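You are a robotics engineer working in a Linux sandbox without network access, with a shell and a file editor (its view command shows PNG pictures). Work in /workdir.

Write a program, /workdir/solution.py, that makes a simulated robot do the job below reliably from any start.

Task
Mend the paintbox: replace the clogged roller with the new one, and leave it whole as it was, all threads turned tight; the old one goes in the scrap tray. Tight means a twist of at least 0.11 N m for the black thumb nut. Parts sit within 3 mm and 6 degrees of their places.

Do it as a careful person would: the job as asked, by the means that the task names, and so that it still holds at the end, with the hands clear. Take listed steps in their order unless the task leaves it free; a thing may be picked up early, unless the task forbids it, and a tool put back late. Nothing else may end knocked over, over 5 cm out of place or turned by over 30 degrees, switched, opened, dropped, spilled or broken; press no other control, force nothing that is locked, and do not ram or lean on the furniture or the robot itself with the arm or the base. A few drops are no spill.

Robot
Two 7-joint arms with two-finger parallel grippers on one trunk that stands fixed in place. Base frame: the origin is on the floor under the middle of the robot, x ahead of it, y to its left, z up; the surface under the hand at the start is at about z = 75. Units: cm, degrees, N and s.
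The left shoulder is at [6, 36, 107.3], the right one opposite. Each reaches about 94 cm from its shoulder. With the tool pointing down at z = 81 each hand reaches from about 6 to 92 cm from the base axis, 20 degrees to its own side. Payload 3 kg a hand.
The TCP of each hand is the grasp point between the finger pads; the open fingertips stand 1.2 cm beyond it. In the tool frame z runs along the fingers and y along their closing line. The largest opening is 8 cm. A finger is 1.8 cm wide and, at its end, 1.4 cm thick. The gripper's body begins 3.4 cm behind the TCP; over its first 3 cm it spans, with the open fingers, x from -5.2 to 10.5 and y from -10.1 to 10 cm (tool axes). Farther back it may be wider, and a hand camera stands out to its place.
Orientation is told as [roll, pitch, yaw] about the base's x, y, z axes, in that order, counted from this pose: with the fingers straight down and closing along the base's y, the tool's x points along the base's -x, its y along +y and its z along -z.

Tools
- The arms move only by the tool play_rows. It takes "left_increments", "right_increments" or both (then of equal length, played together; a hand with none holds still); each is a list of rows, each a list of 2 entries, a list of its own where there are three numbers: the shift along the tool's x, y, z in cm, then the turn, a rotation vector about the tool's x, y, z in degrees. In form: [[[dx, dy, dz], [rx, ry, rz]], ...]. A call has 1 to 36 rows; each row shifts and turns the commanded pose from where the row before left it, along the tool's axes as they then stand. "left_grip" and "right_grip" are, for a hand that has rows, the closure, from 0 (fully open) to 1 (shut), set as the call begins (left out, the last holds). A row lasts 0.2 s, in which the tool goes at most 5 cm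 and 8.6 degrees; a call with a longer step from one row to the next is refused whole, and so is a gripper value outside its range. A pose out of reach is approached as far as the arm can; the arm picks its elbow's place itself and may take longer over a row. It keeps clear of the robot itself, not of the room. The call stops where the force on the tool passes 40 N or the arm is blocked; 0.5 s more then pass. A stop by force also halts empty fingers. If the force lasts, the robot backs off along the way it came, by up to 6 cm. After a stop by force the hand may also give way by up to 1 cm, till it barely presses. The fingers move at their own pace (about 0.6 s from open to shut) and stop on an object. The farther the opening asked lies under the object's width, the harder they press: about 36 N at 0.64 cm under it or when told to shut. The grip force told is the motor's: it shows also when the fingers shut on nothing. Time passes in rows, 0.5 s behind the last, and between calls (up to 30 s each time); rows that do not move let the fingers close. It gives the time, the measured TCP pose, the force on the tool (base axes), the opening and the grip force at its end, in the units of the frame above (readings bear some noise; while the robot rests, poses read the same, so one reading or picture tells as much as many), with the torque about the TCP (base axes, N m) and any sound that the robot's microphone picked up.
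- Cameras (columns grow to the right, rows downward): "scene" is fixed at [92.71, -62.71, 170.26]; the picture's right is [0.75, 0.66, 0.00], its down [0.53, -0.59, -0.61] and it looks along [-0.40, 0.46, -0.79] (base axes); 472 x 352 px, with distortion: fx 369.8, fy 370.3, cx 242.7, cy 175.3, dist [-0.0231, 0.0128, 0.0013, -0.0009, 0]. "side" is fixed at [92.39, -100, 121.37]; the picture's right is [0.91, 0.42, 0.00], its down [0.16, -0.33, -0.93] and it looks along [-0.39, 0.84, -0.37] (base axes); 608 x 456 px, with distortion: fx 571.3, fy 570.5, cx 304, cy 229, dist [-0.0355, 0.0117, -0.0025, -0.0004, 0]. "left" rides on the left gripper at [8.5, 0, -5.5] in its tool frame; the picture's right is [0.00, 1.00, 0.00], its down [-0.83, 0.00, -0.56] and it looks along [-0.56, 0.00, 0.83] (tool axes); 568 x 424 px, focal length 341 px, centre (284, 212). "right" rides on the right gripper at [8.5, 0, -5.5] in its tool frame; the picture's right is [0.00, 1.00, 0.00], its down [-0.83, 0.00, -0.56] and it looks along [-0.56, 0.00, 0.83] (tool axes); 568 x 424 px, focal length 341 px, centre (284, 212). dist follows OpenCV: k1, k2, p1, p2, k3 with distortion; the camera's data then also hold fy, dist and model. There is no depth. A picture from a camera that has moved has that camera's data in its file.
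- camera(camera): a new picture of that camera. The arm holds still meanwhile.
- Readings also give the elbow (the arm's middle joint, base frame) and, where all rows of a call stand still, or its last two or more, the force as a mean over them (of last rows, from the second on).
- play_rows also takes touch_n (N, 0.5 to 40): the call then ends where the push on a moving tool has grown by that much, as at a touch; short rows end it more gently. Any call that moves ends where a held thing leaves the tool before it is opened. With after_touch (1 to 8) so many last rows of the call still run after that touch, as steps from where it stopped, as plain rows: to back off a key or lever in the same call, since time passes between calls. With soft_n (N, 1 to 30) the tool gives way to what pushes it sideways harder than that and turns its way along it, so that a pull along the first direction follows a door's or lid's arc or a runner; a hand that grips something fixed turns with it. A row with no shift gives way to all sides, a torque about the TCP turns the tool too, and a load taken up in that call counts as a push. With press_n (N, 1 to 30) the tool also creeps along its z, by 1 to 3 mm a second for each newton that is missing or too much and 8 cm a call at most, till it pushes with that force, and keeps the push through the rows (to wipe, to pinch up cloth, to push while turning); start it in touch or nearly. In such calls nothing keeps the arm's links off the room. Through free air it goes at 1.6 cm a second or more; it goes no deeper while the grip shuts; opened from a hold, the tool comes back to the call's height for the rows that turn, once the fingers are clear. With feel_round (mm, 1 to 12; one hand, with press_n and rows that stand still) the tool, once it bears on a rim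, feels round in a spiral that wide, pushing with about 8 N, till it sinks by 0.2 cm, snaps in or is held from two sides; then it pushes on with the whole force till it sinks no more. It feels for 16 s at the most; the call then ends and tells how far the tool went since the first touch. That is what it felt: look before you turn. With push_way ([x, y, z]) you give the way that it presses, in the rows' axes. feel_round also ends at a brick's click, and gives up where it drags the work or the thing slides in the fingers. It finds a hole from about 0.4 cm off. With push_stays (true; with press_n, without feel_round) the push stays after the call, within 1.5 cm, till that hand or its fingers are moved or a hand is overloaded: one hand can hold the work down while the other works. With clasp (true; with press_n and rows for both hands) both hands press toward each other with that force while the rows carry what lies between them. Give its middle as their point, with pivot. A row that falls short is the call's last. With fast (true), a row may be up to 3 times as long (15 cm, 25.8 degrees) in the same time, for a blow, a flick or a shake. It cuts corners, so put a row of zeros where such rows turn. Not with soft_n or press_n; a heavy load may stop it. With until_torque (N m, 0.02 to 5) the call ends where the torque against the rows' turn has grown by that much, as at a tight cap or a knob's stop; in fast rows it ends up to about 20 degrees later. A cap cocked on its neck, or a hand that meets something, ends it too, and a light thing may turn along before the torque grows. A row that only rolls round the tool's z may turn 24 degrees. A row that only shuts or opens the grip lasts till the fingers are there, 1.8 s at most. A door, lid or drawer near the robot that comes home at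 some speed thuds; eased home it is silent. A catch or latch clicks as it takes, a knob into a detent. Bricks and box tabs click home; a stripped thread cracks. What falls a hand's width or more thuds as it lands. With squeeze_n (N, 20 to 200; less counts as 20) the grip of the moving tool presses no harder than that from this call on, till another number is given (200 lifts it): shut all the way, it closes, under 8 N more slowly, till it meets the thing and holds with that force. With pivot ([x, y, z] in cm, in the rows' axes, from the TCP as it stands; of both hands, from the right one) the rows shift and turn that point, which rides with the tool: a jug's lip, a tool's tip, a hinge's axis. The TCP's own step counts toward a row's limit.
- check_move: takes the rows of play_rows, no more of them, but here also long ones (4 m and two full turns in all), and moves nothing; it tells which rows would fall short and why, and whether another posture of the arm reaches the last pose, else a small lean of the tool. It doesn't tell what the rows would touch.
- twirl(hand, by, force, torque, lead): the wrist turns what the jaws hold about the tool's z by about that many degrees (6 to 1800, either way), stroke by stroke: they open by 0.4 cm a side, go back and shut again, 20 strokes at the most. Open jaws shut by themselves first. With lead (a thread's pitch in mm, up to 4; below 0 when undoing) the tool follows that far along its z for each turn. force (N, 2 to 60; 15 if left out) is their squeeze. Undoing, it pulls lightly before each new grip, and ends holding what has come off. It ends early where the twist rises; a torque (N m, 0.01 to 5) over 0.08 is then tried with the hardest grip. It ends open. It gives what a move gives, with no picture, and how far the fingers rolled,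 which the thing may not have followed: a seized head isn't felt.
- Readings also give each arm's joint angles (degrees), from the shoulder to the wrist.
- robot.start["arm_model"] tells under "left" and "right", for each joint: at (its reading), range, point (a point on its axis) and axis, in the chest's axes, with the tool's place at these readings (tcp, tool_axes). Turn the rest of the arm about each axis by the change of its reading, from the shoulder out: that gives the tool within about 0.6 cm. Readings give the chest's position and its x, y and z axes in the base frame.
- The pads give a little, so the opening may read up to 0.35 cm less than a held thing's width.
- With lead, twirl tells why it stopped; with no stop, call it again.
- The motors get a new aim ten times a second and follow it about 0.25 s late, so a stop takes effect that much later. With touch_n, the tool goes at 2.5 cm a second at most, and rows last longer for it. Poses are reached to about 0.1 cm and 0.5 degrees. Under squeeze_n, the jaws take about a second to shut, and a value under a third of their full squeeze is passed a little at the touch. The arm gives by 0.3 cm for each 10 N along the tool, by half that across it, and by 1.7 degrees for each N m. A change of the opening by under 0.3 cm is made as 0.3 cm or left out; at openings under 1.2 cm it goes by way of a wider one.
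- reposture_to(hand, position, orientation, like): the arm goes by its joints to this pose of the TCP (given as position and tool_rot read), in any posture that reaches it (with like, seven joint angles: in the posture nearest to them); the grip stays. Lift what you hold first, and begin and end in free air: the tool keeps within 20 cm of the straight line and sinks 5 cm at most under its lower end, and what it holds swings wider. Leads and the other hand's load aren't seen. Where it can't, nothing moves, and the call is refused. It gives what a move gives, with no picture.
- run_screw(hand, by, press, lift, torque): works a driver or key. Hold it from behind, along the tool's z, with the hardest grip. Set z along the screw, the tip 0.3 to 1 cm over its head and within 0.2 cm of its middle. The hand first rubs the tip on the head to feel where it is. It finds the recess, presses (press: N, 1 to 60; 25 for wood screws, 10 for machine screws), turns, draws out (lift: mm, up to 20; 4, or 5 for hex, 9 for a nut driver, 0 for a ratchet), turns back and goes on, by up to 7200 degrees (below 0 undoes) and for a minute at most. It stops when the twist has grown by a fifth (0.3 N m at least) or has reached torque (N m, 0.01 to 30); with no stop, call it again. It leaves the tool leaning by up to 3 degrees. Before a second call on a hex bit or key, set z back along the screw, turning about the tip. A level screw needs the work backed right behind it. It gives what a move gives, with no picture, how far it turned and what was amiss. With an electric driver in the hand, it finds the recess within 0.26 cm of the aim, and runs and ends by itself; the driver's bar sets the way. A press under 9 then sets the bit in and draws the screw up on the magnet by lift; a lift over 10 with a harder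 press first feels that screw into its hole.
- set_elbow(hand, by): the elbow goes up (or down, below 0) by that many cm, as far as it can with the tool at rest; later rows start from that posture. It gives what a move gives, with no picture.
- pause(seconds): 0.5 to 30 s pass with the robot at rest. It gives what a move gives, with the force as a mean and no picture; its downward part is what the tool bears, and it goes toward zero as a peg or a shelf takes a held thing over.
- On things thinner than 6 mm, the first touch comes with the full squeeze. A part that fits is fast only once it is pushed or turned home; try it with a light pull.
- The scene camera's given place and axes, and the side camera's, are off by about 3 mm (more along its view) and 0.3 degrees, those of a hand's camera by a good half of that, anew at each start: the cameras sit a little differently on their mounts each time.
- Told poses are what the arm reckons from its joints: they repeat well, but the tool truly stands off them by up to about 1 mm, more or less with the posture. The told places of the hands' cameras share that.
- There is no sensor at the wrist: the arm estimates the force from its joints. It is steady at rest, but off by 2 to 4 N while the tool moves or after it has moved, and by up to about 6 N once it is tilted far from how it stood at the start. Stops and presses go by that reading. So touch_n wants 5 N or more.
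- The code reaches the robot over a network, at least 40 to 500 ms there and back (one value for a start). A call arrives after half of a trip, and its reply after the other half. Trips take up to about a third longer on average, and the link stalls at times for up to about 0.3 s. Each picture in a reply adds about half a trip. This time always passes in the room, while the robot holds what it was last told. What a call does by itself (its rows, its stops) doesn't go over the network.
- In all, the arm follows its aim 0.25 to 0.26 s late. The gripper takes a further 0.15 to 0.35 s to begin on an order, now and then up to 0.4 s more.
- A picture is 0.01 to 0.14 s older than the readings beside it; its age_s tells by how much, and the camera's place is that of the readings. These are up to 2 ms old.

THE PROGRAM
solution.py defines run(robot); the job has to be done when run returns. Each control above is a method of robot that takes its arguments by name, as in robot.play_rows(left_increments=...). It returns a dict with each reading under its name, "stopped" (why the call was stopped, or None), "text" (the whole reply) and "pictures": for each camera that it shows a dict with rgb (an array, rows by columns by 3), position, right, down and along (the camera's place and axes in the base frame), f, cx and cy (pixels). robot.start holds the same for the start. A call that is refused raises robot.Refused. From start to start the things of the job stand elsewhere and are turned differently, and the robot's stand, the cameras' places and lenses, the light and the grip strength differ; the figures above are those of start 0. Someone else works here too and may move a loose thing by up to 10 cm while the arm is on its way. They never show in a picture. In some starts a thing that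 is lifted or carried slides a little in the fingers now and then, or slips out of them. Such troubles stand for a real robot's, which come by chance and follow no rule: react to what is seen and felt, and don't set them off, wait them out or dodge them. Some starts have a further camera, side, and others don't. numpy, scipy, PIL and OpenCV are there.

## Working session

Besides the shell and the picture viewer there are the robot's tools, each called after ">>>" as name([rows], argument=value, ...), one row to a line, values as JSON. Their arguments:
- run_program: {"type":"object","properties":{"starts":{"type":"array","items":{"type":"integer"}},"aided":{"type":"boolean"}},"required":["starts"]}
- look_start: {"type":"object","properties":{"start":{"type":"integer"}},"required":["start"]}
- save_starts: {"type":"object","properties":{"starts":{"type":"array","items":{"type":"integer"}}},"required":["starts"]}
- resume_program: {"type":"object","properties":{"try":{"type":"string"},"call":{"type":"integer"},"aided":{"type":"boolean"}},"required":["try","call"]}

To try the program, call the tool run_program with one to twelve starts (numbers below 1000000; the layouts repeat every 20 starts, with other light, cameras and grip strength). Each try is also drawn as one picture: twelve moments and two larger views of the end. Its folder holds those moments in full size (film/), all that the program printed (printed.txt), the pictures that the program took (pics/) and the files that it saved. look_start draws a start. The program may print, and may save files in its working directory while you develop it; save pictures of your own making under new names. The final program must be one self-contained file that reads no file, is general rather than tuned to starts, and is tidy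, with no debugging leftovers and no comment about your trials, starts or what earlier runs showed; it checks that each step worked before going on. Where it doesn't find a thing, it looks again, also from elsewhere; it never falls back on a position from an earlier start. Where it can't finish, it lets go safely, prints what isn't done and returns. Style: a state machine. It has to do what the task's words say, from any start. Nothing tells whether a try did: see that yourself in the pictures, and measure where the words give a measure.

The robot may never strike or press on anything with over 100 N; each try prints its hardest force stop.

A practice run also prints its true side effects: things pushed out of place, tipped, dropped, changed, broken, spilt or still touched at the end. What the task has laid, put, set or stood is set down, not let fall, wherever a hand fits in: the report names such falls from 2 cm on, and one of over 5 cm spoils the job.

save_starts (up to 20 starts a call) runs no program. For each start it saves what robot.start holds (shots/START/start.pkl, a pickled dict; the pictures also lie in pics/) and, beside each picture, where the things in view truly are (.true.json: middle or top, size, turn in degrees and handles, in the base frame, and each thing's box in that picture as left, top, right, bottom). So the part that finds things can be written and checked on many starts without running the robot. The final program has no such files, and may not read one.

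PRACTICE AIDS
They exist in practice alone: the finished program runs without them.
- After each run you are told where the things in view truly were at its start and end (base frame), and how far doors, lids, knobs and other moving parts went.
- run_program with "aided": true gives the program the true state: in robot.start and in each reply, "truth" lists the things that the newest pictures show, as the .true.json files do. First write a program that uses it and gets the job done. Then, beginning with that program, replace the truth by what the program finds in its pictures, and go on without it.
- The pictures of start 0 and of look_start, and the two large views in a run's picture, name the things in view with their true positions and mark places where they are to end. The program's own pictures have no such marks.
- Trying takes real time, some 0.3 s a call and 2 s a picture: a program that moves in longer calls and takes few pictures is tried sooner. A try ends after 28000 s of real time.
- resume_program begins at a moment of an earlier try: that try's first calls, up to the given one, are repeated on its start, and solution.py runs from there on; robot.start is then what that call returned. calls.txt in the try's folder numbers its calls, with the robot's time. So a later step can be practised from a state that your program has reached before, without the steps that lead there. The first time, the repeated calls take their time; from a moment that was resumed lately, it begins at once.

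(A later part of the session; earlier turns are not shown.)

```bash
        seat = self.box.frame @ part.home
        fit = match(view, part.shape, seat, (0.3, 0.3, 0.3, 0, 0, 0), others=self.low_things(part),
                    play=np.array([0, 0, 0, 2, 2, part.PLAY]))
        log_fit(self, part, fit, "seated")  # DEBUG
        if fit.support < SEEN or not part.sits(fit.frame, seat):
            raise Lost(part)
        if part is self.cover:
            part.frame = at_height(seat, seat[2, 3]) @ at_height(upright((inverse(seat) @ fit.frame)[:3, 3], yaw_of(inverse(seat) @ fit.frame)), 0)

    # ------------------------------------------------------------ states: trouble and the end

    def recover(self):
        """Gets the hand clear of the work; what has gone from its place is then looked for."""
        part, arm = self.part, self.arm
        if isinstance(self.trouble, Lost):
            self.lost = self.trouble.thing
        if part in self.hand.parts:
            arm.play([arm.aim] * 3)
            if not self.gripping:
                self.hand.frame, self.lost, part.astray = arm.tool, part, True
                part.give_to(self.table, part.frame)
        if part and not self.hand.parts:
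            arm.open(part.OPENING)
        arm.move(at_height(arm.aim, max(arm.aim[2, 3], CARRY_Z + 1)), step=1)
        if self.lost:
            return self.search
        self.failed_puts += 1
        arm.postures = arm.postures[1:] + arm.postures[:1]
        return self.carry if self.hand.parts else self.choose

    def search(self):
        """Looks for the lost thing from above its last place, then from all round it."""
        lost, last = self.lost, self.lost.frame[:3, 3]
        for shift, yaw in itertools.product(SEARCH_SHIFTS, (0, 90)):
            view = self.look_down_on(last + shift, SEARCH_Z, yaw)
            if view and (self.locate_part(lost, view) if isinstance(lost, Part) else self.locate(lost, view)):
                self.lost = None
                return self.carry if self.hand.parts else self.choose
        print(f"The {lost.name} wasn't found.")
        return self.give_up

    def locate(self, thing, view):
        """Finds a thing round about its last place; tells whether it is in the view."""
        others = [(part.shape, part.frame) for part in self.hand.parts]
        fits = [match(view, thing.shape, thing.levelled, (1.2, 1.2, 0, 0, 0, 6), others=others),
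                *find(view, thing.shape, thing.levelled, (14, 14), thing.yaw_range, others)]
        fit = max(fits, key=lambda fit: fit.merit - 0.02 * max(apart(fit.frame, thing.frame) - 12, 0))
        log_fit(self, thing, fit, "locate")  # DEBUG
        if fit.merit > FOUND:
            thing.frame = fit.frame
        return fit.merit > FOUND

    def locate_part(self, part, view):
        """Takes a close look at each likely spot in the view; tells whether the part was at one."""
        if part.holder in (self.box, self.rest):
            self.locate(part.holder, view)
        fits = [fit for fit in self.candidates(part, view, part.frame, 20) if fit.merit > 0.25]
        fits.sort(key=lambda fit: 0.01 * apart(fit.frame, part.frame) - fit.merit)
        for fit in fits[:5]: log_fit(self, part, fit, "far")  # DEBUG
        return any(self.inspect(part, spot, view) for spot in distinct([fit.frame for fit in fits], 3)[:2])

    def seats(self, part):
        return [(self.box, part.home)] + ([(self.rest, pose(REST_AXLE_Z * Z))] if part is self.new else [])

    def is_twin(self, part, frame):
        """Whether the pose is that of the other nut or the other roller."""
        return any(type(other) is type(part) and other is not part and apart(frame, other.frame) < 1.5
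                   for other in (self.old, self.new, *self.nuts))

    def candidates(self, part, view, spot, reach):
        """The part's fits on its seats, on the table near a spot and, for a nut, on the cover."""
        others = self.low_things(part)
        tops = [(upright((*spot[:2, 3], TABLE), yaw_of(part.frame)), reach)]
        if part in self.nuts:
            tops.append((shifted(self.box.levelled, COVER_TOP * Z), 8))
        fits = [fit for (top, reach), (lying, yaw_range) in itertools.product(tops, part.LYING)
                for fit in find(view, part.shape, top @ lying, (reach, reach), yaw_range, others)]
        for holder, local in self.seats(part):
            seat = holder.frame @ local
            fits.append(match(view, part.shape, seat, part.ASKEW, seat[:3, :3], others))
        return sorted((fit for fit in fits if not self.is_twin(part, fit.frame)), key=lambda fit: -fit.merit)

    def inspect(self, part, spot, far_view):
        """Looks closely at a spot from two sides; if the part is there, notes how it lies."""
        z = max(CARRY_Z + 1, spot[2, 3] + 7)
        views = [self.look_down_on(spot[:3, 3], z, yaw) for yaw in (0, 90)]
        views, others = [view for view in views if view] or [far_view], self.low_things(part)
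        best, most = None, SEEN
        for start in (fit.frame for view in views for fit in self.candidates(part, view, spot, 0)[:3]):
            frame = refine(views, part.shape, start, part.ASKEW, start[:3, :3], others, (10, 6, 4, 3, 2, 2))
            fits = [Fit(view, part.shape, frame, others) for view in views]
            for fit in fits: log_fit(self, part, fit, "close")  # DEBUG
            support = np.mean([fit.support for fit in fits if fit.shown] or [0])
            if support > most and max(fit.colour for fit in fits) > 0.15 and not self.is_twin(part, frame):
                best, most = frame, support
        if best is not None:
            self.settle(part, best)
        return best is not None

    def settle(self, part, frame):
        """Notes that a part has turned up at this pose: in a seat, or astray."""
        part.give_to(self.table, frame)
        part.astray = True
        for holder, seat in self.seats(part):
            local = inverse(holder.frame) @ frame
            seat = shifted(seat, np.clip(local[2, 3] - seat[2, 3], 0, part.THREAD) * Z)
            if part.sits(local, seat):
                part.give_to(holder, seat)
                part.astray = False
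        log_text(f"settled {part.name} in {part.holder.name} {_r(frame[:3, 3])} axis {_r(frame[:3, :3] @ part.AXIS)} astray {part.astray}")  # DEBUG

    def finish(self):
        self.travel(self.arm.parked)

    def give_up(self):
        """Sets down what the hand holds, lets go and gets clear."""
        arm = self.arm
        if self.hand.parts:
            self.target = self.table
            self.stance = self.put_stance(self.planner(arm), arm.way, self.part.local)
            if self.stance.room > 0:
                arm.move(*self.planner(arm).route(arm.way, at_height(self.put_pose(), CARRY_Z)).corners)
            arm.lower(at_height(arm.aim, TABLE + 1.3), 0.3, 8)
        if self.part:
            arm.open(self.part.OPENING)
        arm.move(at_height(arm.aim, max(arm.aim[2, 3], CARRY_Z + 4)), step=1)
        return None


def run(robot):
    Job(robot).run()
E
python3 - <<'E'
def sub(f,a,b):
    s=open(f).read(); assert s.count(a)==1,(f,a,s.count(a)); open(f,'w').write(s.replace(a,b))
sub('/workdir/src/g_job.py','''            part.frame = at_height(seat, seat[2, 3]) @ at_height(upright((inverse(seat) @ fit.frame)[:3, 3], yaw_of(inverse(seat) @ fit.frame)), 0)
''','''            local = inverse(self.box.frame) @ fit.frame
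            part.local = upright((*local[:2, 3], BODY_TOP), yaw_of(local))
''')
f='/workdir/src/z_debug.py'
s=open(f).read(); i=s.index('def log_gauge'); j=s.index('def log_plan')
s=s[:i]+'''def log_gauge(job, views, shape, others, B):
    _p("    v%d gauge %s yaw %.2f tilt %s moved %s sup %s %s" % (_COUNT[0], _r(B[:3, 3], 3), yaw_of(B), _r(B[:2, 2] * 57.3), _r((B - job.box.frame)[:3, 3], 3), [round(Fit(v, shape, B, others).support, 2) for v in views], _truth(job.box, B)))
'''+s[j:]
s=s.replace('''not l.startswith(("left_", "right_", "chest", "time"))''','''not l.startswith(("left_", "right_", "chest", "time", "head pan", "stops so far"))''')
s=s.replace('''        off = inverse(job.box.frame @ thing.local) @ fit.frame''','''        off = inverse(job.box.frame @ thing.home) @ fit.frame''')
s=s.replace('''    _p("    v%d %s %s %s yaw''','''    if what in ("far", "close"): extra = "axis %s" % _r(fit.frame[:3, :3] @ thing.AXIS)
    _p("    v%d %s %s %s yaw''')
s=s.replace('''    if not again:
''','''    if state.__name__ in ("choose", "lift", "carry"): _save(job, state.__name__)
    if not again:
''')
s+='''def _plain(v):
    if isinstance(v, np.ndarray): return v.tolist()
    if isinstance(v, dict): return {k: _plain(x) for k, x in v.items() if k not in ("rgb", "truth")}
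    if isinstance(v, (list, tuple)): return [_plain(x) for x in v]
    return v.item() if isinstance(v, np.generic) else v
def _save(job, name):
    import json
    t = max(a.reading["time"] for a in job.arms)
    start = _TRUTH.setdefault("start", _plain({k: v for k, v in job.robot.start.items() if k != "text"}))
    d = dict(start=start, time=t, arm=job.arm.hand, things={x.name: x.frame for x in (job.box, job.tray, job.rest, job.leaflet, job.press, job.hand)},
             parts={p.name: [p.holder.name, p.local, p.astray, getattr(p, "tight", True)] for p in (job.old, job.new, job.cover, *job.nuts)},
             arms={a.hand: [a.aim, a.mount, a.tint, a.calibrated, a.offsets] for a in job.arms},
             part=job.part and job.part.name, target=job.target and job.target.name, grip=job.grip)
    json.dump(_plain(d), open("state_%04d_%s.json" % (t, name), "w"))
def _restore(robot, d):
    class Fake: start = d["start"]
    job = Job(Fake); job.robot = robot; _TRUTH["start"] = d["start"]
    things = {x.name: x for x in (job.box, job.tray, job.rest, job.leaflet, job.press, job.hand, job.table)}
    parts = {p.name: p for p in (job.old, job.new, job.cover, *job.nuts)}
    for name, frame in d["things"].items(): things[name].frame = None if frame is None else np.array(frame)
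    for name, (holder, local, astray, tight) in d["parts"].items():
        parts[name].give_to(things[holder], np.array(local)); parts[name].astray, parts[name].tight = astray, tight
    for a in job.arms:
        aim, mount, a.tint, a.calibrated, offsets = d["arms"][a.hand]
        a.robot, a.reading, a.aim, a.mount, a.offsets = robot, robot.start, np.array(aim), np.array(mount), [np.array(o) for o in offsets]
        if a.hand == d["arm"]: job.arm = a
    job.part, job.target, job.grip = parts.get(d["part"]), things.get(d["target"]), d["grip"] and np.array(d["grip"])
    return job
'''
open(f,'w').write(s)
s=open('/workdir/build.py').read()
s=s.replace("compile(text,","""for a in sys.argv[1:]:
    if a.endswith('.json'): text += '\\nimport json\\n_STATE = json.loads(%r)\\n' % open(a).read()
    if a.endswith('.py'): text += open(a).read()
compile(text,""")
open('/workdir/build.py','w').write(s)
E
python3 build.py
```

```text
1788 lines; longest 241
```

```bash
cd /workdir; ls; wc -l src/*; cat src/a_geometry.py src/b_shapes.py
```

```text
build.py
dev
pics
runs
shots
solution.py
src
start0
tmp
   89 src/a_geometry.py
  222 src/b_shapes.py
  264 src/c_vision.py
  164 src/d_chain.py
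  152 src/e_arm.py
  148 src/f_things.py
  657 src/g_job.py
   92 src/z_debug.py
 1788 total
"""Mends the paintbox: swaps its clogged roller for the new one and closes it up tight.

Things are found in the hand cameras' pictures by fitting edge models of them.  A state
machine takes the box apart and puts it together again, and looks before and after each step.
Units are cm, degrees and N; a pose is a 4 x 4 matrix in the base frame.
"""
import collections
import itertools
import math

import cv2
import numpy as np

TABLE = 75.0
X, Y, Z = np.eye(3)


# ---------------------------------------------------------------- poses

def pose(position=(0, 0, 0), turn=(0, 0, 0)):
    """The pose at a position, turned by a rotation vector."""
    result = np.eye(4)
    result[:3, :3] = cv2.Rodrigues(np.radians(np.asarray(turn, float)))[0]
    result[:3, 3] = position
    return result


def upright(position, yaw):
    return pose(position, (0, 0, yaw))


def downward(position, yaw, pitch=0.0):
    """A tool pose with the fingers down; the hand's camera looks on in the yaw's direction."""
    return upright(position, yaw) @ pose(turn=(0, 180 + pitch, 0))


def inverse(frame):
    return np.linalg.inv(frame)


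def place(frame, points):
    return np.asarray(points, float) @ frame[:3, :3].T + frame[:3, 3]


def shifted(frame, shift):
    return pose(shift) @ frame


def at_height(frame, z):
    return shifted(frame, (0, 0, z - frame[2, 3]))


def rotation_vector(frame):
    return np.degrees(cv2.Rodrigues(np.ascontiguousarray(frame[:3, :3]))[0].ravel())


def yaw_of(frame):
    """The yaw of an upright thing or a downward tool, read from its y axis."""
    return math.degrees(math.atan2(-frame[0, 1], frame[1, 1]))


def wrap(angle, period=360.0):
    return (angle + period / 2) % period - period / 2


def apart(first, second):
    """The level distance between two poses."""
    return float(np.linalg.norm(first[:2, 3] - second[:2, 3]))


def distinct(frames, gap):
    """The poses, less those that lie within the gap of an earlier one."""
    kept = []
    for frame in frames:
        if all(apart(frame, other) > gap for other in kept):
            kept.append(frame)
    return kept


def unit(vectors):
    return vectors / (np.linalg.norm(vectors, axis=-1, keepdims=True) + 1e-9)


def stepped(frame, step, axes):
    """The pose after a shift and a turn about its own origin, both told in the given axes."""
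    moved = pose(turn=axes @ step[3:]) @ frame
    moved[:3, 3] = frame[:3, 3] + axes @ step[:3]
    return moved


# ---------------------------------------------------------------- shapes of the things

class Solid:
    """A block, or a drum round its z axis, given by its half sizes."""

    def __init__(self, frame, half, is_drum):
        self.frame, self.half, self.is_drum = frame, np.array(half), is_drum
        self.into = inverse(frame)

    def hides(self, eye, points):
        """Which of the points lie behind this solid, seen from the eye."""
        start = place(self.into, eye)
        ray = place(self.into, points) - start + 1e-9
        half = self.half - 0.03
        ends = np.stack([(-half - start) / ray, (half - start) / ray])
        enter, leave = ends.min(0), ends.max(0)
        if self.is_drum:
            a, b = (ray[:, :2] ** 2).sum(1), ray[:, :2] @ start[:2]
            root = b * b - a * (start[:2] @ start[:2] - half[0] ** 2)
            chord = np.sign(root) * np.sqrt(np.abs(root))
            enter[:, 0], leave[:, 0] = (-b - chord) / a, (-b + chord) / a
        return (enter.max(1) < np.minimum(leave.min(1), 1.0)) & (leave.min(1) > 0)

    def distance(self, points):
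        """How far the points lie outside this solid; below zero inside."""
        local = np.abs(place(self.into, points))
        if self.is_drum:
            local[..., :2] = np.linalg.norm(local[..., :2], axis=-1, keepdims=True) * (1, 0)
        beyond = local - self.half
        return np.linalg.norm(np.maximum(beyond, 0), axis=-1) + np.minimum(beyond.max(-1), 0)

    def surface(self, count):
        """Points spread over the surface."""
        random = np.random.default_rng(0)
        local = random.uniform(-0.85, 0.85, (count, 3))
        areas = 1 / self.half
        faces = random.choice(3, count, p=areas / areas.sum())
        local[np.arange(count), faces] = random.choice([-1, 1], count)
        if self.is_drum:
            local[:, :2] = unit(local[:, :2]) * np.where(faces == 2, 0.7, 1.0)[:, None]
        return place(self.frame, local * self.half)


class Shape:
    """Edge samples (point, tangent, weight), coloured marks and the solids that hide them.
    The key is the colour that a search for the shape looks out for."""
    SPACING = 0.25

    def __init__(self, key=None):
        self.key = key
        self.edges = np.zeros((0, 7))
        self.solids = []
        self.marks = {}

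    def _edge(self, points, tangents, weight):
        rows = np.c_[points, np.broadcast_to(tangents, points.shape), np.full(len(points), weight)]
        self.edges = np.vstack([self.edges, rows])
        return self

    def _solid(self, solid, colour=None):
        self.solids.append(solid)
        return self.mark(colour, solid.surface(70)) if colour else self

    def mark(self, colour, points):
        self.marks[colour] = np.vstack([self.marks.get(colour, np.zeros((0, 3))), points])
        return self

    def line(self, start, end, weight=1.0, spacing=SPACING):
        start, end = np.array(start, float), np.array(end, float)
        count = max(1, round(np.linalg.norm(end - start) / spacing))
        share = (np.arange(count)[:, None] + 0.5) / count
        return self._edge(start + share * (end - start), unit(end - start), weight)

    def rectangle(self, z, hx, hy, corner=0.1, weight=1.0):
        for side in (-1, 1):
            self.line((corner - hx, side * hy, z), (hx - corner, side * hy, z), weight)
            self.line((side * hx, corner - hy, z), (side * hx, hy - corner, z), weight)
        return self

    def ring(self, frame, radius, weight=1.0):
        angle = np.linspace(0, 2 * np.pi, max(12, int(radius * 32)), endpoint=False)
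        out = np.c_[np.cos(angle), np.sin(angle), 0 * angle]
        return self._edge(place(frame, out * radius), np.cross(Z, out) @ frame[:3, :3].T, weight)

    def block(self, centre, half, colour=None, turn=(0, 0, 0)):
        return self._solid(Solid(pose(centre, turn), half, False), colour)

    def drum(self, centre, radius, half, colour=None, turn=(0, 0, 0), rims=(-1, 1)):
        frame = pose(centre, turn)
        for side in rims:
            self.ring(frame @ pose(side * half * Z), radius)
        return self._solid(Solid(frame, (radius, radius, half), True), colour)

    def add(self, other, frame):
        for solid in other.solids:
            self._solid(Solid(frame @ solid.frame, solid.half, solid.is_drum))
        for colour, points in other.marks.items():
            self.mark(colour, place(frame, points))
        edges = other.edges
        return self._edge(place(frame, edges[:, :3]), edges[:, 3:6] @ frame[:3, :3].T, edges[:, 6])

    def outline(self, eye):
        """The edge samples, with the drums' silhouettes as seen from the eye."""
        outline = Shape()
        for drum in (solid for solid in self.solids if solid.is_drum):
            seen = place(drum.into, eye)
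            radius, half = drum.half[1:]
            spread = math.acos(min(1.0, radius / (np.linalg.norm(seen[:2]) + 1e-9)))
            for side in (-1, 1):
                angle = math.atan2(seen[1], seen[0]) + side * spread
                rim = radius * np.array([math.cos(angle), math.sin(angle), 0])
                outline.line(*place(drum.frame, [rim - half * Z, rim + half * Z]), spacing=0.2)
        return np.vstack([self.edges, outline.edges])

    def hides(self, eye, points):
        hidden = np.zeros(len(points), bool)
        for solid in self.solids:
            hidden |= solid.hides(eye, points)
        return hidden

    @property
    def size(self):
        return float(np.linalg.norm(self.edges[:, :2], axis=1).mean())

    def distance(self, points):
        return np.min([solid.distance(points) for solid in self.solids], axis=0)


STUD_X, STUD_TOP, BODY_TOP, COVER_TOP, AXLE_Z = 5.2, 5.6, 4.0, 4.5, 3.4
NUT_RADIUS, NUT_HALF, DRUM_RADIUS, TRAY_FLOOR, REST_AXLE_Z = 1.09, 0.7, 1.6, 0.35, 2.7


def body_shape():
    """The open paintbox; its origin is on the table and x runs through the studs."""
    shape = Shape("navy").block((0, 0, 0.4), (7.7, 4.1, 0.39), "navy")
    shape.rectangle(0.45, 7.8, 4.2, 0.5, 0.3)
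    shape.rectangle(BODY_TOP, 6.48, 2.79).rectangle(BODY_TOP, 3.8, 1.99)
    shape.rectangle(0.8, 6.46, 2.78, weight=0.3)
    for side in (-1, 1):
        shape.block((side * 5.13, 0, 2.4), (1.33, 2.78, 1.6), "navy")
        shape.block((0, side * 2.39, 2.4), (3.9, 0.39, 1.6), "navy")
        shape.drum((side * STUD_X, 0, 4.78), 0.28, 0.78, rims=(1,))
        for across in (-2.78, 2.78):
            shape.line((side * 6.45, across, 0.9), (side * 6.45, across, 3.9), 0.5)
    return shape


def cover_shape():
    """The cover with its window and two fences; its origin is the middle of its underside."""
    shape = Shape("grey").rectangle(0.5, 6.5, 2.8, 0.5).rectangle(0.0, 6.5, 2.8, 0.5, 0.5)
    shape.rectangle(0.5, 1.82, 1.18)
    for side in (-1, 1):
        shape.block((side * 4.16, 0, 0.25), (2.34, 2.8, 0.25), "grey")
        shape.block((0, side * 1.99, 0.25), (1.9, 0.81, 0.25))
        shape.block((0, side * 1.485, 1.25), (2.35, 0.15, 0.81))
        shape.ring(pose((side * STUD_X, 0, 0.5)), 0.355)
        for across in (1.335, 1.635):
            shape.line((-2.25, side * across, 2.06), (2.25, side * across, 2.06), 0.3)
    return shape


def nut_shape():
    shape = Shape("black").drum((0, 0, 0), NUT_RADIUS, 0.65, "black")
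    return shape.ring(pose(0.65 * Z), 0.415, 0.5).ring(pose(-0.65 * Z), 0.415, 0.5)


def roller_shape(colour, coat):
    """A roller, with its axle along y."""
    lying = (90, 0, 0)
    shape = Shape(colour).drum((0, 0, 0), DRUM_RADIUS + coat, 1.0 + coat / 2, colour, lying)
    return shape.drum((0, 0, 0), 0.5, 1.83, None, lying).drum((0, 0, 0), 0.3, 2.7, None, lying)


def rest_shape():
    shape = Shape().block((0, 0, 0.3), (3.5, 3.5, 0.3), "wood").rectangle(0.58, 3.5, 3.5, 0.3)
    for side, half in itertools.product((-1, 1), repeat=2):
        shape.block((half * 0.85, side * 2.4, 1.7), (0.55, 0.35, 1.1))
        shape.line((half * 1.4, side * 2.05, 2.8), (half * 1.4, side * 2.75, 2.8))
        for across in (2.05, 2.75):
            shape.line((half * 0.5, side * across, 2.8), (half * 1.4, side * across, 2.8))
    return shape


def tray_shape():
    shape = Shape("mat").block((0, 0, 0.2), (6.3, 6.3, 0.2), "grey")
    shape.rectangle(2.7, 6.5, 6.5, 1.2).rectangle(2.7, 6.2, 6.2, 1.2, 0.5)
    for quarter in range(4):
        side = upright((0, 0, 0), 90 * quarter)
        shape.block(place(side, (6.35, 0, 1.4)), (0.15, 6.5, 1.4), turn=(0, 0, 90 * quarter))
        shape.mark("mat", place(side, [(7.6, along, 2.7) for along in range(-6, 7)]))
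    return shape


def leaflet_shape():
    """The leaflet on its stand; its origin is under its lower edge, and it leans to +x."""
    sheet = Shape().block((0.15, 0, 15.1), (0.15, 21, 15.1))
    for height, weight in ((0, 1), (13.9, 0.5), (27, 0.5), (30.2, 1)):
        sheet.line((0, -21, height), (0, 21, height), weight, 1.0)
    for side, (across, weight) in itertools.product((-1, 1), ((21, 1), (6.65, 0.5))):
        sheet.line((0, side * across, 0), (0, side * across, 27), weight, 0.7)
    sheet.mark("navy", list(itertools.product([0], np.arange(10.5, 18), (19, 20))))
    sheet.mark("navy", [(0, 8.2, 12.5), (0, 8.2, 13), (0, -2.5, 4.5), (0, -3, 5), (0, -8, 6)])
    sheet.mark("grey", list(itertools.product([0], range(-18, 20, 3), (1.3, 14.8, 29.8))))
    shape = Shape("navy").add(sheet, pose(0.3 * Z, (0, 30, 0)))
    return shape.block((13.5, 0, 8), (4, 13.5, 8))


def press_shape():
    """The rivet press with its lever; its origin is on the table under the ram."""
    foot = Shape().block((0, 0, 0.7), (9.4, 4.4, 0.7)).rectangle(1.3, 9.4, 4.4, 0.4)
    foot.line((3.6, -3.8, 1.4), (3.6, 3.8, 1.4))
    foot.mark("green", list(itertools.product(np.arange(-8.5, 3.0), (-3.7, -2.2, 2.2, 3.7), [1.4])))
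    shape = Shape("green").add(foot, pose((-6.3, 0, 0)))
    shape.block((-12, 0, 6.5), (3.5, 1.5, 5.3), "green").block((-6, 0, 15), (8, 1.5, 3.2), "green")
    return shape.block((2.5, 3.4, 26.5), (1.3, 1.3, 13), turn=(0, 28, 0))


BODY, COVER, NUT, REST = body_shape(), cover_shape(), nut_shape(), rest_shape()
OLD_ROLLER, NEW_ROLLER = roller_shape("red", 0.05), roller_shape("brass", 0.0)
TRAY, LEAFLET, PRESS = tray_shape(), leaflet_shape(), press_shape()
```

```bash
cd /workdir; cat src/c_vision.py
```

```text
# ---------------------------------------------------------------- seeing

def ramp(value, low, high):
    return np.clip((value - low) / (high - low), 0, 1)


def sample(image, pixels):
    """The image's values at an array of (column, row) positions, zero outside."""
    grid = np.ascontiguousarray(pixels.reshape(len(pixels), -1, 2), np.float32)
    values = cv2.remap(image, grid, None, cv2.INTER_LINEAR, borderMode=cv2.BORDER_CONSTANT)
    return values.reshape(pixels.shape[:-1] + image.shape[2:])


class View:
    """A hand camera's picture, with the poses of the camera and of the tool."""

    def __init__(self, picture, tool, mount, opening, tint=None):
        self.tool, self.mount, self.tint = tool, mount, tint
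        self.focus, self.centre = picture["f"], np.array([picture["cx"], picture["cy"]]) - 0.5
        self.image = cv2.GaussianBlur(picture["rgb"].astype(np.float32), (0, 0), 0.6)
        self.free = self._clear_of_fingers(opening)
        self.colours = self._colours()
        self.directions = self._directions()

    @property
    def camera(self):
        return self.tool @ self.mount

    def project(self, points):
        local = place(inverse(self.camera), points)
        return self.centre + self.focus * local[..., :2] / np.maximum(local[..., 2:], 0.5)

    def ground(self, pixels, z):
        """Where the rays through the pixels meet the level z."""
        camera = self.camera
        rays = np.c_[(pixels - self.centre) / self.focus, np.ones(len(pixels))] @ camera[:3, :3].T
        return camera[:3, 3] + rays * (z - camera[2, 3]) / np.minimum(rays[:, 2:], -0.05)

    def scale(self, point):
        """Pixels to the cm at a point."""
        return self.focus / max(4.0, place(inverse(self.camera), point)[2])

    def _clear_of_fingers(self, opening):
        free = np.zeros(self.image.shape[:2], np.float32)
        free[4:-4, 4:-4] = 1
        pad = itertools.product((-1.0, 1.0), (0.0, 1.5), (-0.8, 1.25))
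        shank = itertools.chain(itertools.product((-1.1, 1.1), (0.5, 1.6), (-0.3,)),
                                itertools.product((-1.2, 1.2), (1.0, 4.2), (-3.4,)))
        for corners, side in itertools.product((list(pad), list(shank)), (-1, 1)):
            local = (np.array(corners) + Y * (opening / 2 - 0.1)) * (1, side, 1)
            hull = cv2.convexHull(self.project(place(self.tool, local)).astype(np.int32))
            cv2.fillConvexPoly(free, hull, 0)
        return free

    def _colours(self):
        """For each colour, how well each pixel has it.  The teal mat tells the camera's tint."""
        red, green, blue = np.log(cv2.GaussianBlur(self.image, (0, 0), 0.8) + 6).transpose(2, 0, 1)
        warm, cool, light = red - green, blue - green, green - np.median(green)
        if self.tint is None:
            lit = (self.free > 0) & (light > -0.4)
            mat = lit & (warm < np.percentile(warm[lit], 10) + 0.07)
            self.tint = np.median(warm[mat]) + 0.18, np.median(cool[mat]) + 0.02
        warm, cool = warm - self.tint[0], cool - self.tint[1]
        plain = ramp(np.abs(cool), 0.17, 0.1)
        colours = {
            "navy": ramp(cool, -0.1, 0.0) * ramp(warm, 0.1, 0.0) * ramp(light, -0.1, -0.5),
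            "grey": plain * ramp(np.abs(warm - 0.01), 0.12, 0.07) * ramp(light, -1.5, -1.0),
            "black": ramp(light, -0.3, -0.8) * ramp(np.hypot(warm - 0.02, cool), 0.2, 0.12),
            "red": ramp(warm, 0.25, 0.45) * ramp(cool, -0.3, -0.15),
            "brass": ramp(cool, -0.4, -0.65) * ramp(warm, -0.02, 0.08),
            "wood": ramp(cool, -0.13, -0.23) * ramp(warm, 0.03, 0.12),
            "green": ramp(warm, -0.2, -0.32) * ramp(cool, -0.02, -0.1) * ramp(light, -0.2, -0.5),
            "mat": plain * ramp(np.abs(warm + 0.18), 0.13, 0.08) * ramp(light, -1.5, -1.2),
        }
        return {name: (share * self.free).astype(np.float32) for name, share in colours.items()}

    def _directions(self):
        """The edges' directions at twice their angle, scaled by how clear the edges are."""
        image = cv2.GaussianBlur(self.image, (0, 0), 0.7)
        across, down = (cv2.Sobel(image, -1, *way, scale=1 / 8) for way in ((1, 0), (0, 1)))
        field = np.dstack([(across ** 2 - down ** 2).mean(2), (2 * across * down).mean(2)])
        faint = (0.8 + 0.02 * image.mean(2)) ** 2
        return field * (self.free / (np.linalg.norm(field, axis=2) + faint))[..., None]

    def shows(self, points):
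        """Which points lie in the picture, clear of the fingers."""
        return sample(self.free, self.project(points)) > 0.9

    def features(self, shape, frame, others, anywhere=False):
        """The edge samples and marks of a posed shape that neither it nor the others hide."""
        eye = self.camera[:3, 3]
        groups = [shape.outline(place(inverse(frame), eye)), *shape.marks.values()]
        points = place(frame, np.vstack([group[:, :3] for group in groups]))
        seen = self.shows(points) | anywhere
        for other, other_frame in [(shape, frame), *others]:
            into = inverse(other_frame)
            seen &= ~other.hides(place(into, eye), place(into, points))
        seen = np.split(seen, np.cumsum([len(group) for group in groups[:-1]]))
        edges, *marks = (group[kept] for group, kept in zip(groups, seen))
        return edges, {colour: points[::len(points) // 40 + 1]
                       for colour, points in zip(shape.marks, marks) if len(points) > 2}

    def colouring(self, marks, frame, shifts=np.zeros((1, 3))):
        """For each shift of a pose, the share of its marks that show their colour."""
        shares = [sample(self.colours[colour], self.project(place(frame, points) + shifts[:, None]))
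                  .mean(1) for colour, points in marks.items()]
        return np.mean(shares or [np.zeros(len(shifts))], axis=0)

    def normals(self, points, tangents):
        pixels = self.project(points)
        along = unit(self.project(points + 0.05 * tangents) - pixels)
        return pixels, along[..., ::-1] * (-1, 1)

    def nearest_edges(self, pixels, normals, reach):
        """How far along each normal the best edge lies, and how clear it is."""
        offsets = np.arange(-reach - 1.5, reach + 1.6, 0.5)
        line = pixels[:, None] + offsets[:, None] * normals[:, None]
        along = (normals[:, ::-1] * (-1, 1))[:, None]
        profile = sum(sample(self.image, line + k * along) for k in (-2, -1, 0, 1, 2)) / 5
        slope = np.sqrt(((profile[:, 2:] - profile[:, :-2]) ** 2).mean(2))
        before, here, after = slope[:, :-2], slope[:, 1:-1], slope[:, 2:]
        offsets = offsets[2:-2]
        clarity = here ** 2 / (here ** 2 + (1.0 + 0.03 * profile[:, 2:-2].mean(2)) ** 2)
        merit = (here >= np.maximum(before, after)) * clarity * here ** 0.25
        best = np.arange(len(pixels)), (merit * np.exp(-0.7 * (offsets / reach) ** 2)).argmax(1)
        fine = 0.25 * (after - before) / (2 * here - before - after + 1e-6)
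        return offsets[best[1]] + np.clip(fine[best], -0.25, 0.25), (clarity * (merit > 0))[best]

    def edge_equations(self, edges, frame, reach):
        """For each edge sample: its point, the pixels that a shift of it moves it across the
        edge, the pixels to the picture's edge, and the weight of that finding."""
        points = place(frame, edges[:, :3])
        pixels, normals = self.normals(points, edges[:, 3:6] @ frame[:3, :3].T)
        offsets, clarity = self.nearest_edges(pixels, normals, reach)
        local = place(inverse(self.camera), points)
        inward = -(normals * local[:, :2]).sum(1) / local[:, 2]
        slopes = np.c_[normals, inward] * self.focus / local[:, 2:] @ self.camera[:3, :3].T
        return points, slopes, offsets, edges[:, 6] * clarity / (1 + (2 * offsets / reach) ** 2)


def rates(points, slopes, origin, axes):
    """Pixels across each edge for each cm of shift and degree of turn about the origin."""
    return np.c_[slopes @ axes, np.radians(np.cross(points - origin, slopes) @ axes)]


class Fit:
    """A shape's pose in a view, with the shares of its edges and colours that the view bears out."""

    def __init__(self, view, shape, frame, others=()):
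        self.frame, self.support, self.colour, self.shown = frame, 0.0, 0.0, 0.0
        edges, marks = view.features(shape, frame, others)
        if len(edges) < 12:
            return
        pixels, normals = view.normals(place(frame, edges[:, :3]), edges[:, 3:6] @ frame[:3, :3].T)
        offsets, clarity = view.nearest_edges(pixels, normals, 2.5)
        agreed = (sample(view.directions, pixels) * doubled(normals)).sum(1)
        hit = ramp(np.abs(offsets), 2.0, 1.0) * ramp(clarity, 0.15, 0.4) * ramp(agreed, 0, 0.15)
        self.support = float(np.average(hit, weights=edges[:, 6]))
        keyed = {colour: points for colour, points in marks.items() if colour == shape.key}
        self.colour = math.prod(view.colouring(group, frame)[0] for group in (marks, keyed or marks)) ** 0.5
        self.shown = float(view.shows(place(frame, shape.edges[:, :3])).mean())

    @property
    def merit(self):
        return self.support * math.sqrt(self.colour) * min(1.0, self.shown / 0.6)


def doubled(normals):
    across, down = normals[..., 0], normals[..., 1]
    return np.stack([across ** 2 - down ** 2, 2 * across * down], -1)


def refine(views, shape, frame, spread, axes=np.eye(3), others=(), reaches=(4, 3, 2, 2)):
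    """Draws the shape's edges onto the pictures' edges; spread tells how free each motion is."""
    spread = np.maximum(spread, 1e-4)
    moved = np.zeros(6)
    for reach in reaches:
        normal, right = np.diag(1 / spread ** 2), -moved / spread ** 2
        for view in views:
            edges = view.features(shape, frame, others)[0]
            if len(edges):
                points, slopes, offsets, weights = view.edge_equations(edges, frame, reach)
                rows = rates(points, slopes, frame[:3, 3], axes)
                normal, right = normal + rows.T * weights @ rows, right + rows.T @ (weights * offsets)
        step = np.linalg.solve(normal, right)
        frame, moved = stepped(frame, step, axes), moved + step
    return frame


def calibrate(views, shape, frames, others):
    """How the camera truly sits on its hand, and the shape's pose, from its fits in views
    between which the hand was rolled.  The camera's error turns with the hand; the shape doesn't."""
    spread = np.array([5, 5, 1e-4, 1e-4, 1e-4, 5, 0.3, 0.3, 0.3, 0.3, 0.3, 0.3])
    frame, mount = upright((*frames[0][:2, 3], TABLE), yaw_of(frames[0])), views[0].mount
    for _ in range(3):
        normal, right = np.diag(25 / spread ** 2), np.zeros(12)
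        for view, own in zip(views, frames):
            edges = view.features(shape, own, others)[0]
            points, slopes, offsets, weights = view.edge_equations(edges, own, 2)
            offsets = offsets + ((points - place(frame, edges[:, :3])) * slopes).sum(1)
            rows = np.c_[rates(points, slopes, frame[:3, 3], np.eye(3)),
                         -rates(points, slopes, view.camera[:3, 3], view.tool[:3, :3])]
            normal, right = normal + rows.T * weights @ rows, right + rows.T @ (weights * offsets)
        step = np.linalg.solve(normal, right) * (spread > 0.1)
        frame, mount = stepped(frame, step[:6], np.eye(3)), stepped(mount, step[6:], np.eye(3))
        frames = [frame] * len(views)
        for view in views:
            view.mount = mount
    return mount, frame


def spaced(half_range, step):
    count = math.ceil(half_range / step - 0.5)
    return np.linspace(-half_range, half_range, 2 * count + 1) if count > 0 else np.zeros(1)


def scan(view, shape, guess, ranges, axes, others):
    """The best (score, pose) pairs of a grid within the ranges (three shifts, three turns)."""
    scale = view.scale(guess[:3, 3])
    step = max(2.5 / scale, min(max(ranges[:3]) / 8, shape.size / 5, 1.0))
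    blur = 0.5 * step * scale
    directions = cv2.GaussianBlur(view.directions, (0, 0), blur) * math.sqrt(blur)
    shifts = np.array(list(itertools.product(*(spaced(r, step) for r in ranges[:3])))) @ axes.T
    turn_step = math.degrees(1.2 * step / shape.size)
    found = []
    for turn in itertools.product(*(spaced(r, turn_step) for r in ranges[3:])):
        frame = stepped(guess, np.r_[0, 0, 0, turn], axes)
        edges, marks = view.features(shape, frame, others, anywhere=True)
        if len(edges) >= 12:
            edges = edges[::len(edges) // 150 + 1]
            pixels, normals = view.normals(place(frame, edges[:, :3]) + shifts[:, None],
                                           edges[:, 3:6] @ frame[:3, :3].T)
            scores = (sample(directions, pixels) * doubled(normals)).sum(2) @ edges[:, 6]
            scores = scores / max(edges[:, 6].sum(), 30) + 0.6 * view.colouring(marks, frame, shifts)
            found += [(scores[k], shifted(frame, shifts[k])) for k in np.argsort(-scores)[:2]]
    return sorted(found, key=lambda item: -item[0]), blur


def match(view, shape, guess, ranges, axes=np.eye(3), others=(), play=0.0):
    """The best fit within the ranges about the guess; play frees further motions a little.
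    The fit that starts from the guess itself stands unless another is clearly better."""
    found, blur = scan(view, shape, guess, ranges, axes, others)
    spread, reaches = np.array(ranges) + play, (max(4.0, 2 * blur), 3, 3, 2, 2)
    fits = [Fit(view, shape, refine([view], shape, frame, spread, axes, others, reaches), others)
            for frame in [guess] + [frame for _, frame in found[:4]]]
    return max(fits, key=lambda fit: fit.merit + 0.04 * (fit is fits[0]))


def find(view, shape, resting, reach, yaw_range, others=()):
    """The best fits of a shape that rests like the given pose, within (x, y) reach of that pose."""
    half = 7.0 if shape.size > 3 else 4.0
    shifts = np.array(list(itertools.product(spaced(half, 0.7), spaced(half, 0.7), [0])))
    counts = [round(length / (2 * half)) for length in reach]
    found = []
    for tile in itertools.product(*(range(-count, count + 1) for count in counts), [0]):
        guess = shifted(resting, 2 * half * np.array(tile))
        if view.colouring({shape.key: shape.marks[shape.key][::4]}, guess, shifts).max() > 0.15:
            found += scan(view, shape, guess, (half, half, 0, 0, 0, yaw_range), np.eye(3), ())[0][:2]
    found.sort(key=lambda item: -item[0])
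    near = (1.2, 1.2, 0, 0, 0, min(yaw_range, 50 / shape.size))
    starts = distinct([frame for _, frame in found], 1.2)[:6]
    fits = [match(view, shape, frame, near, others=others) for frame in starts]
    return sorted(fits, key=lambda fit: -fit.merit)
```

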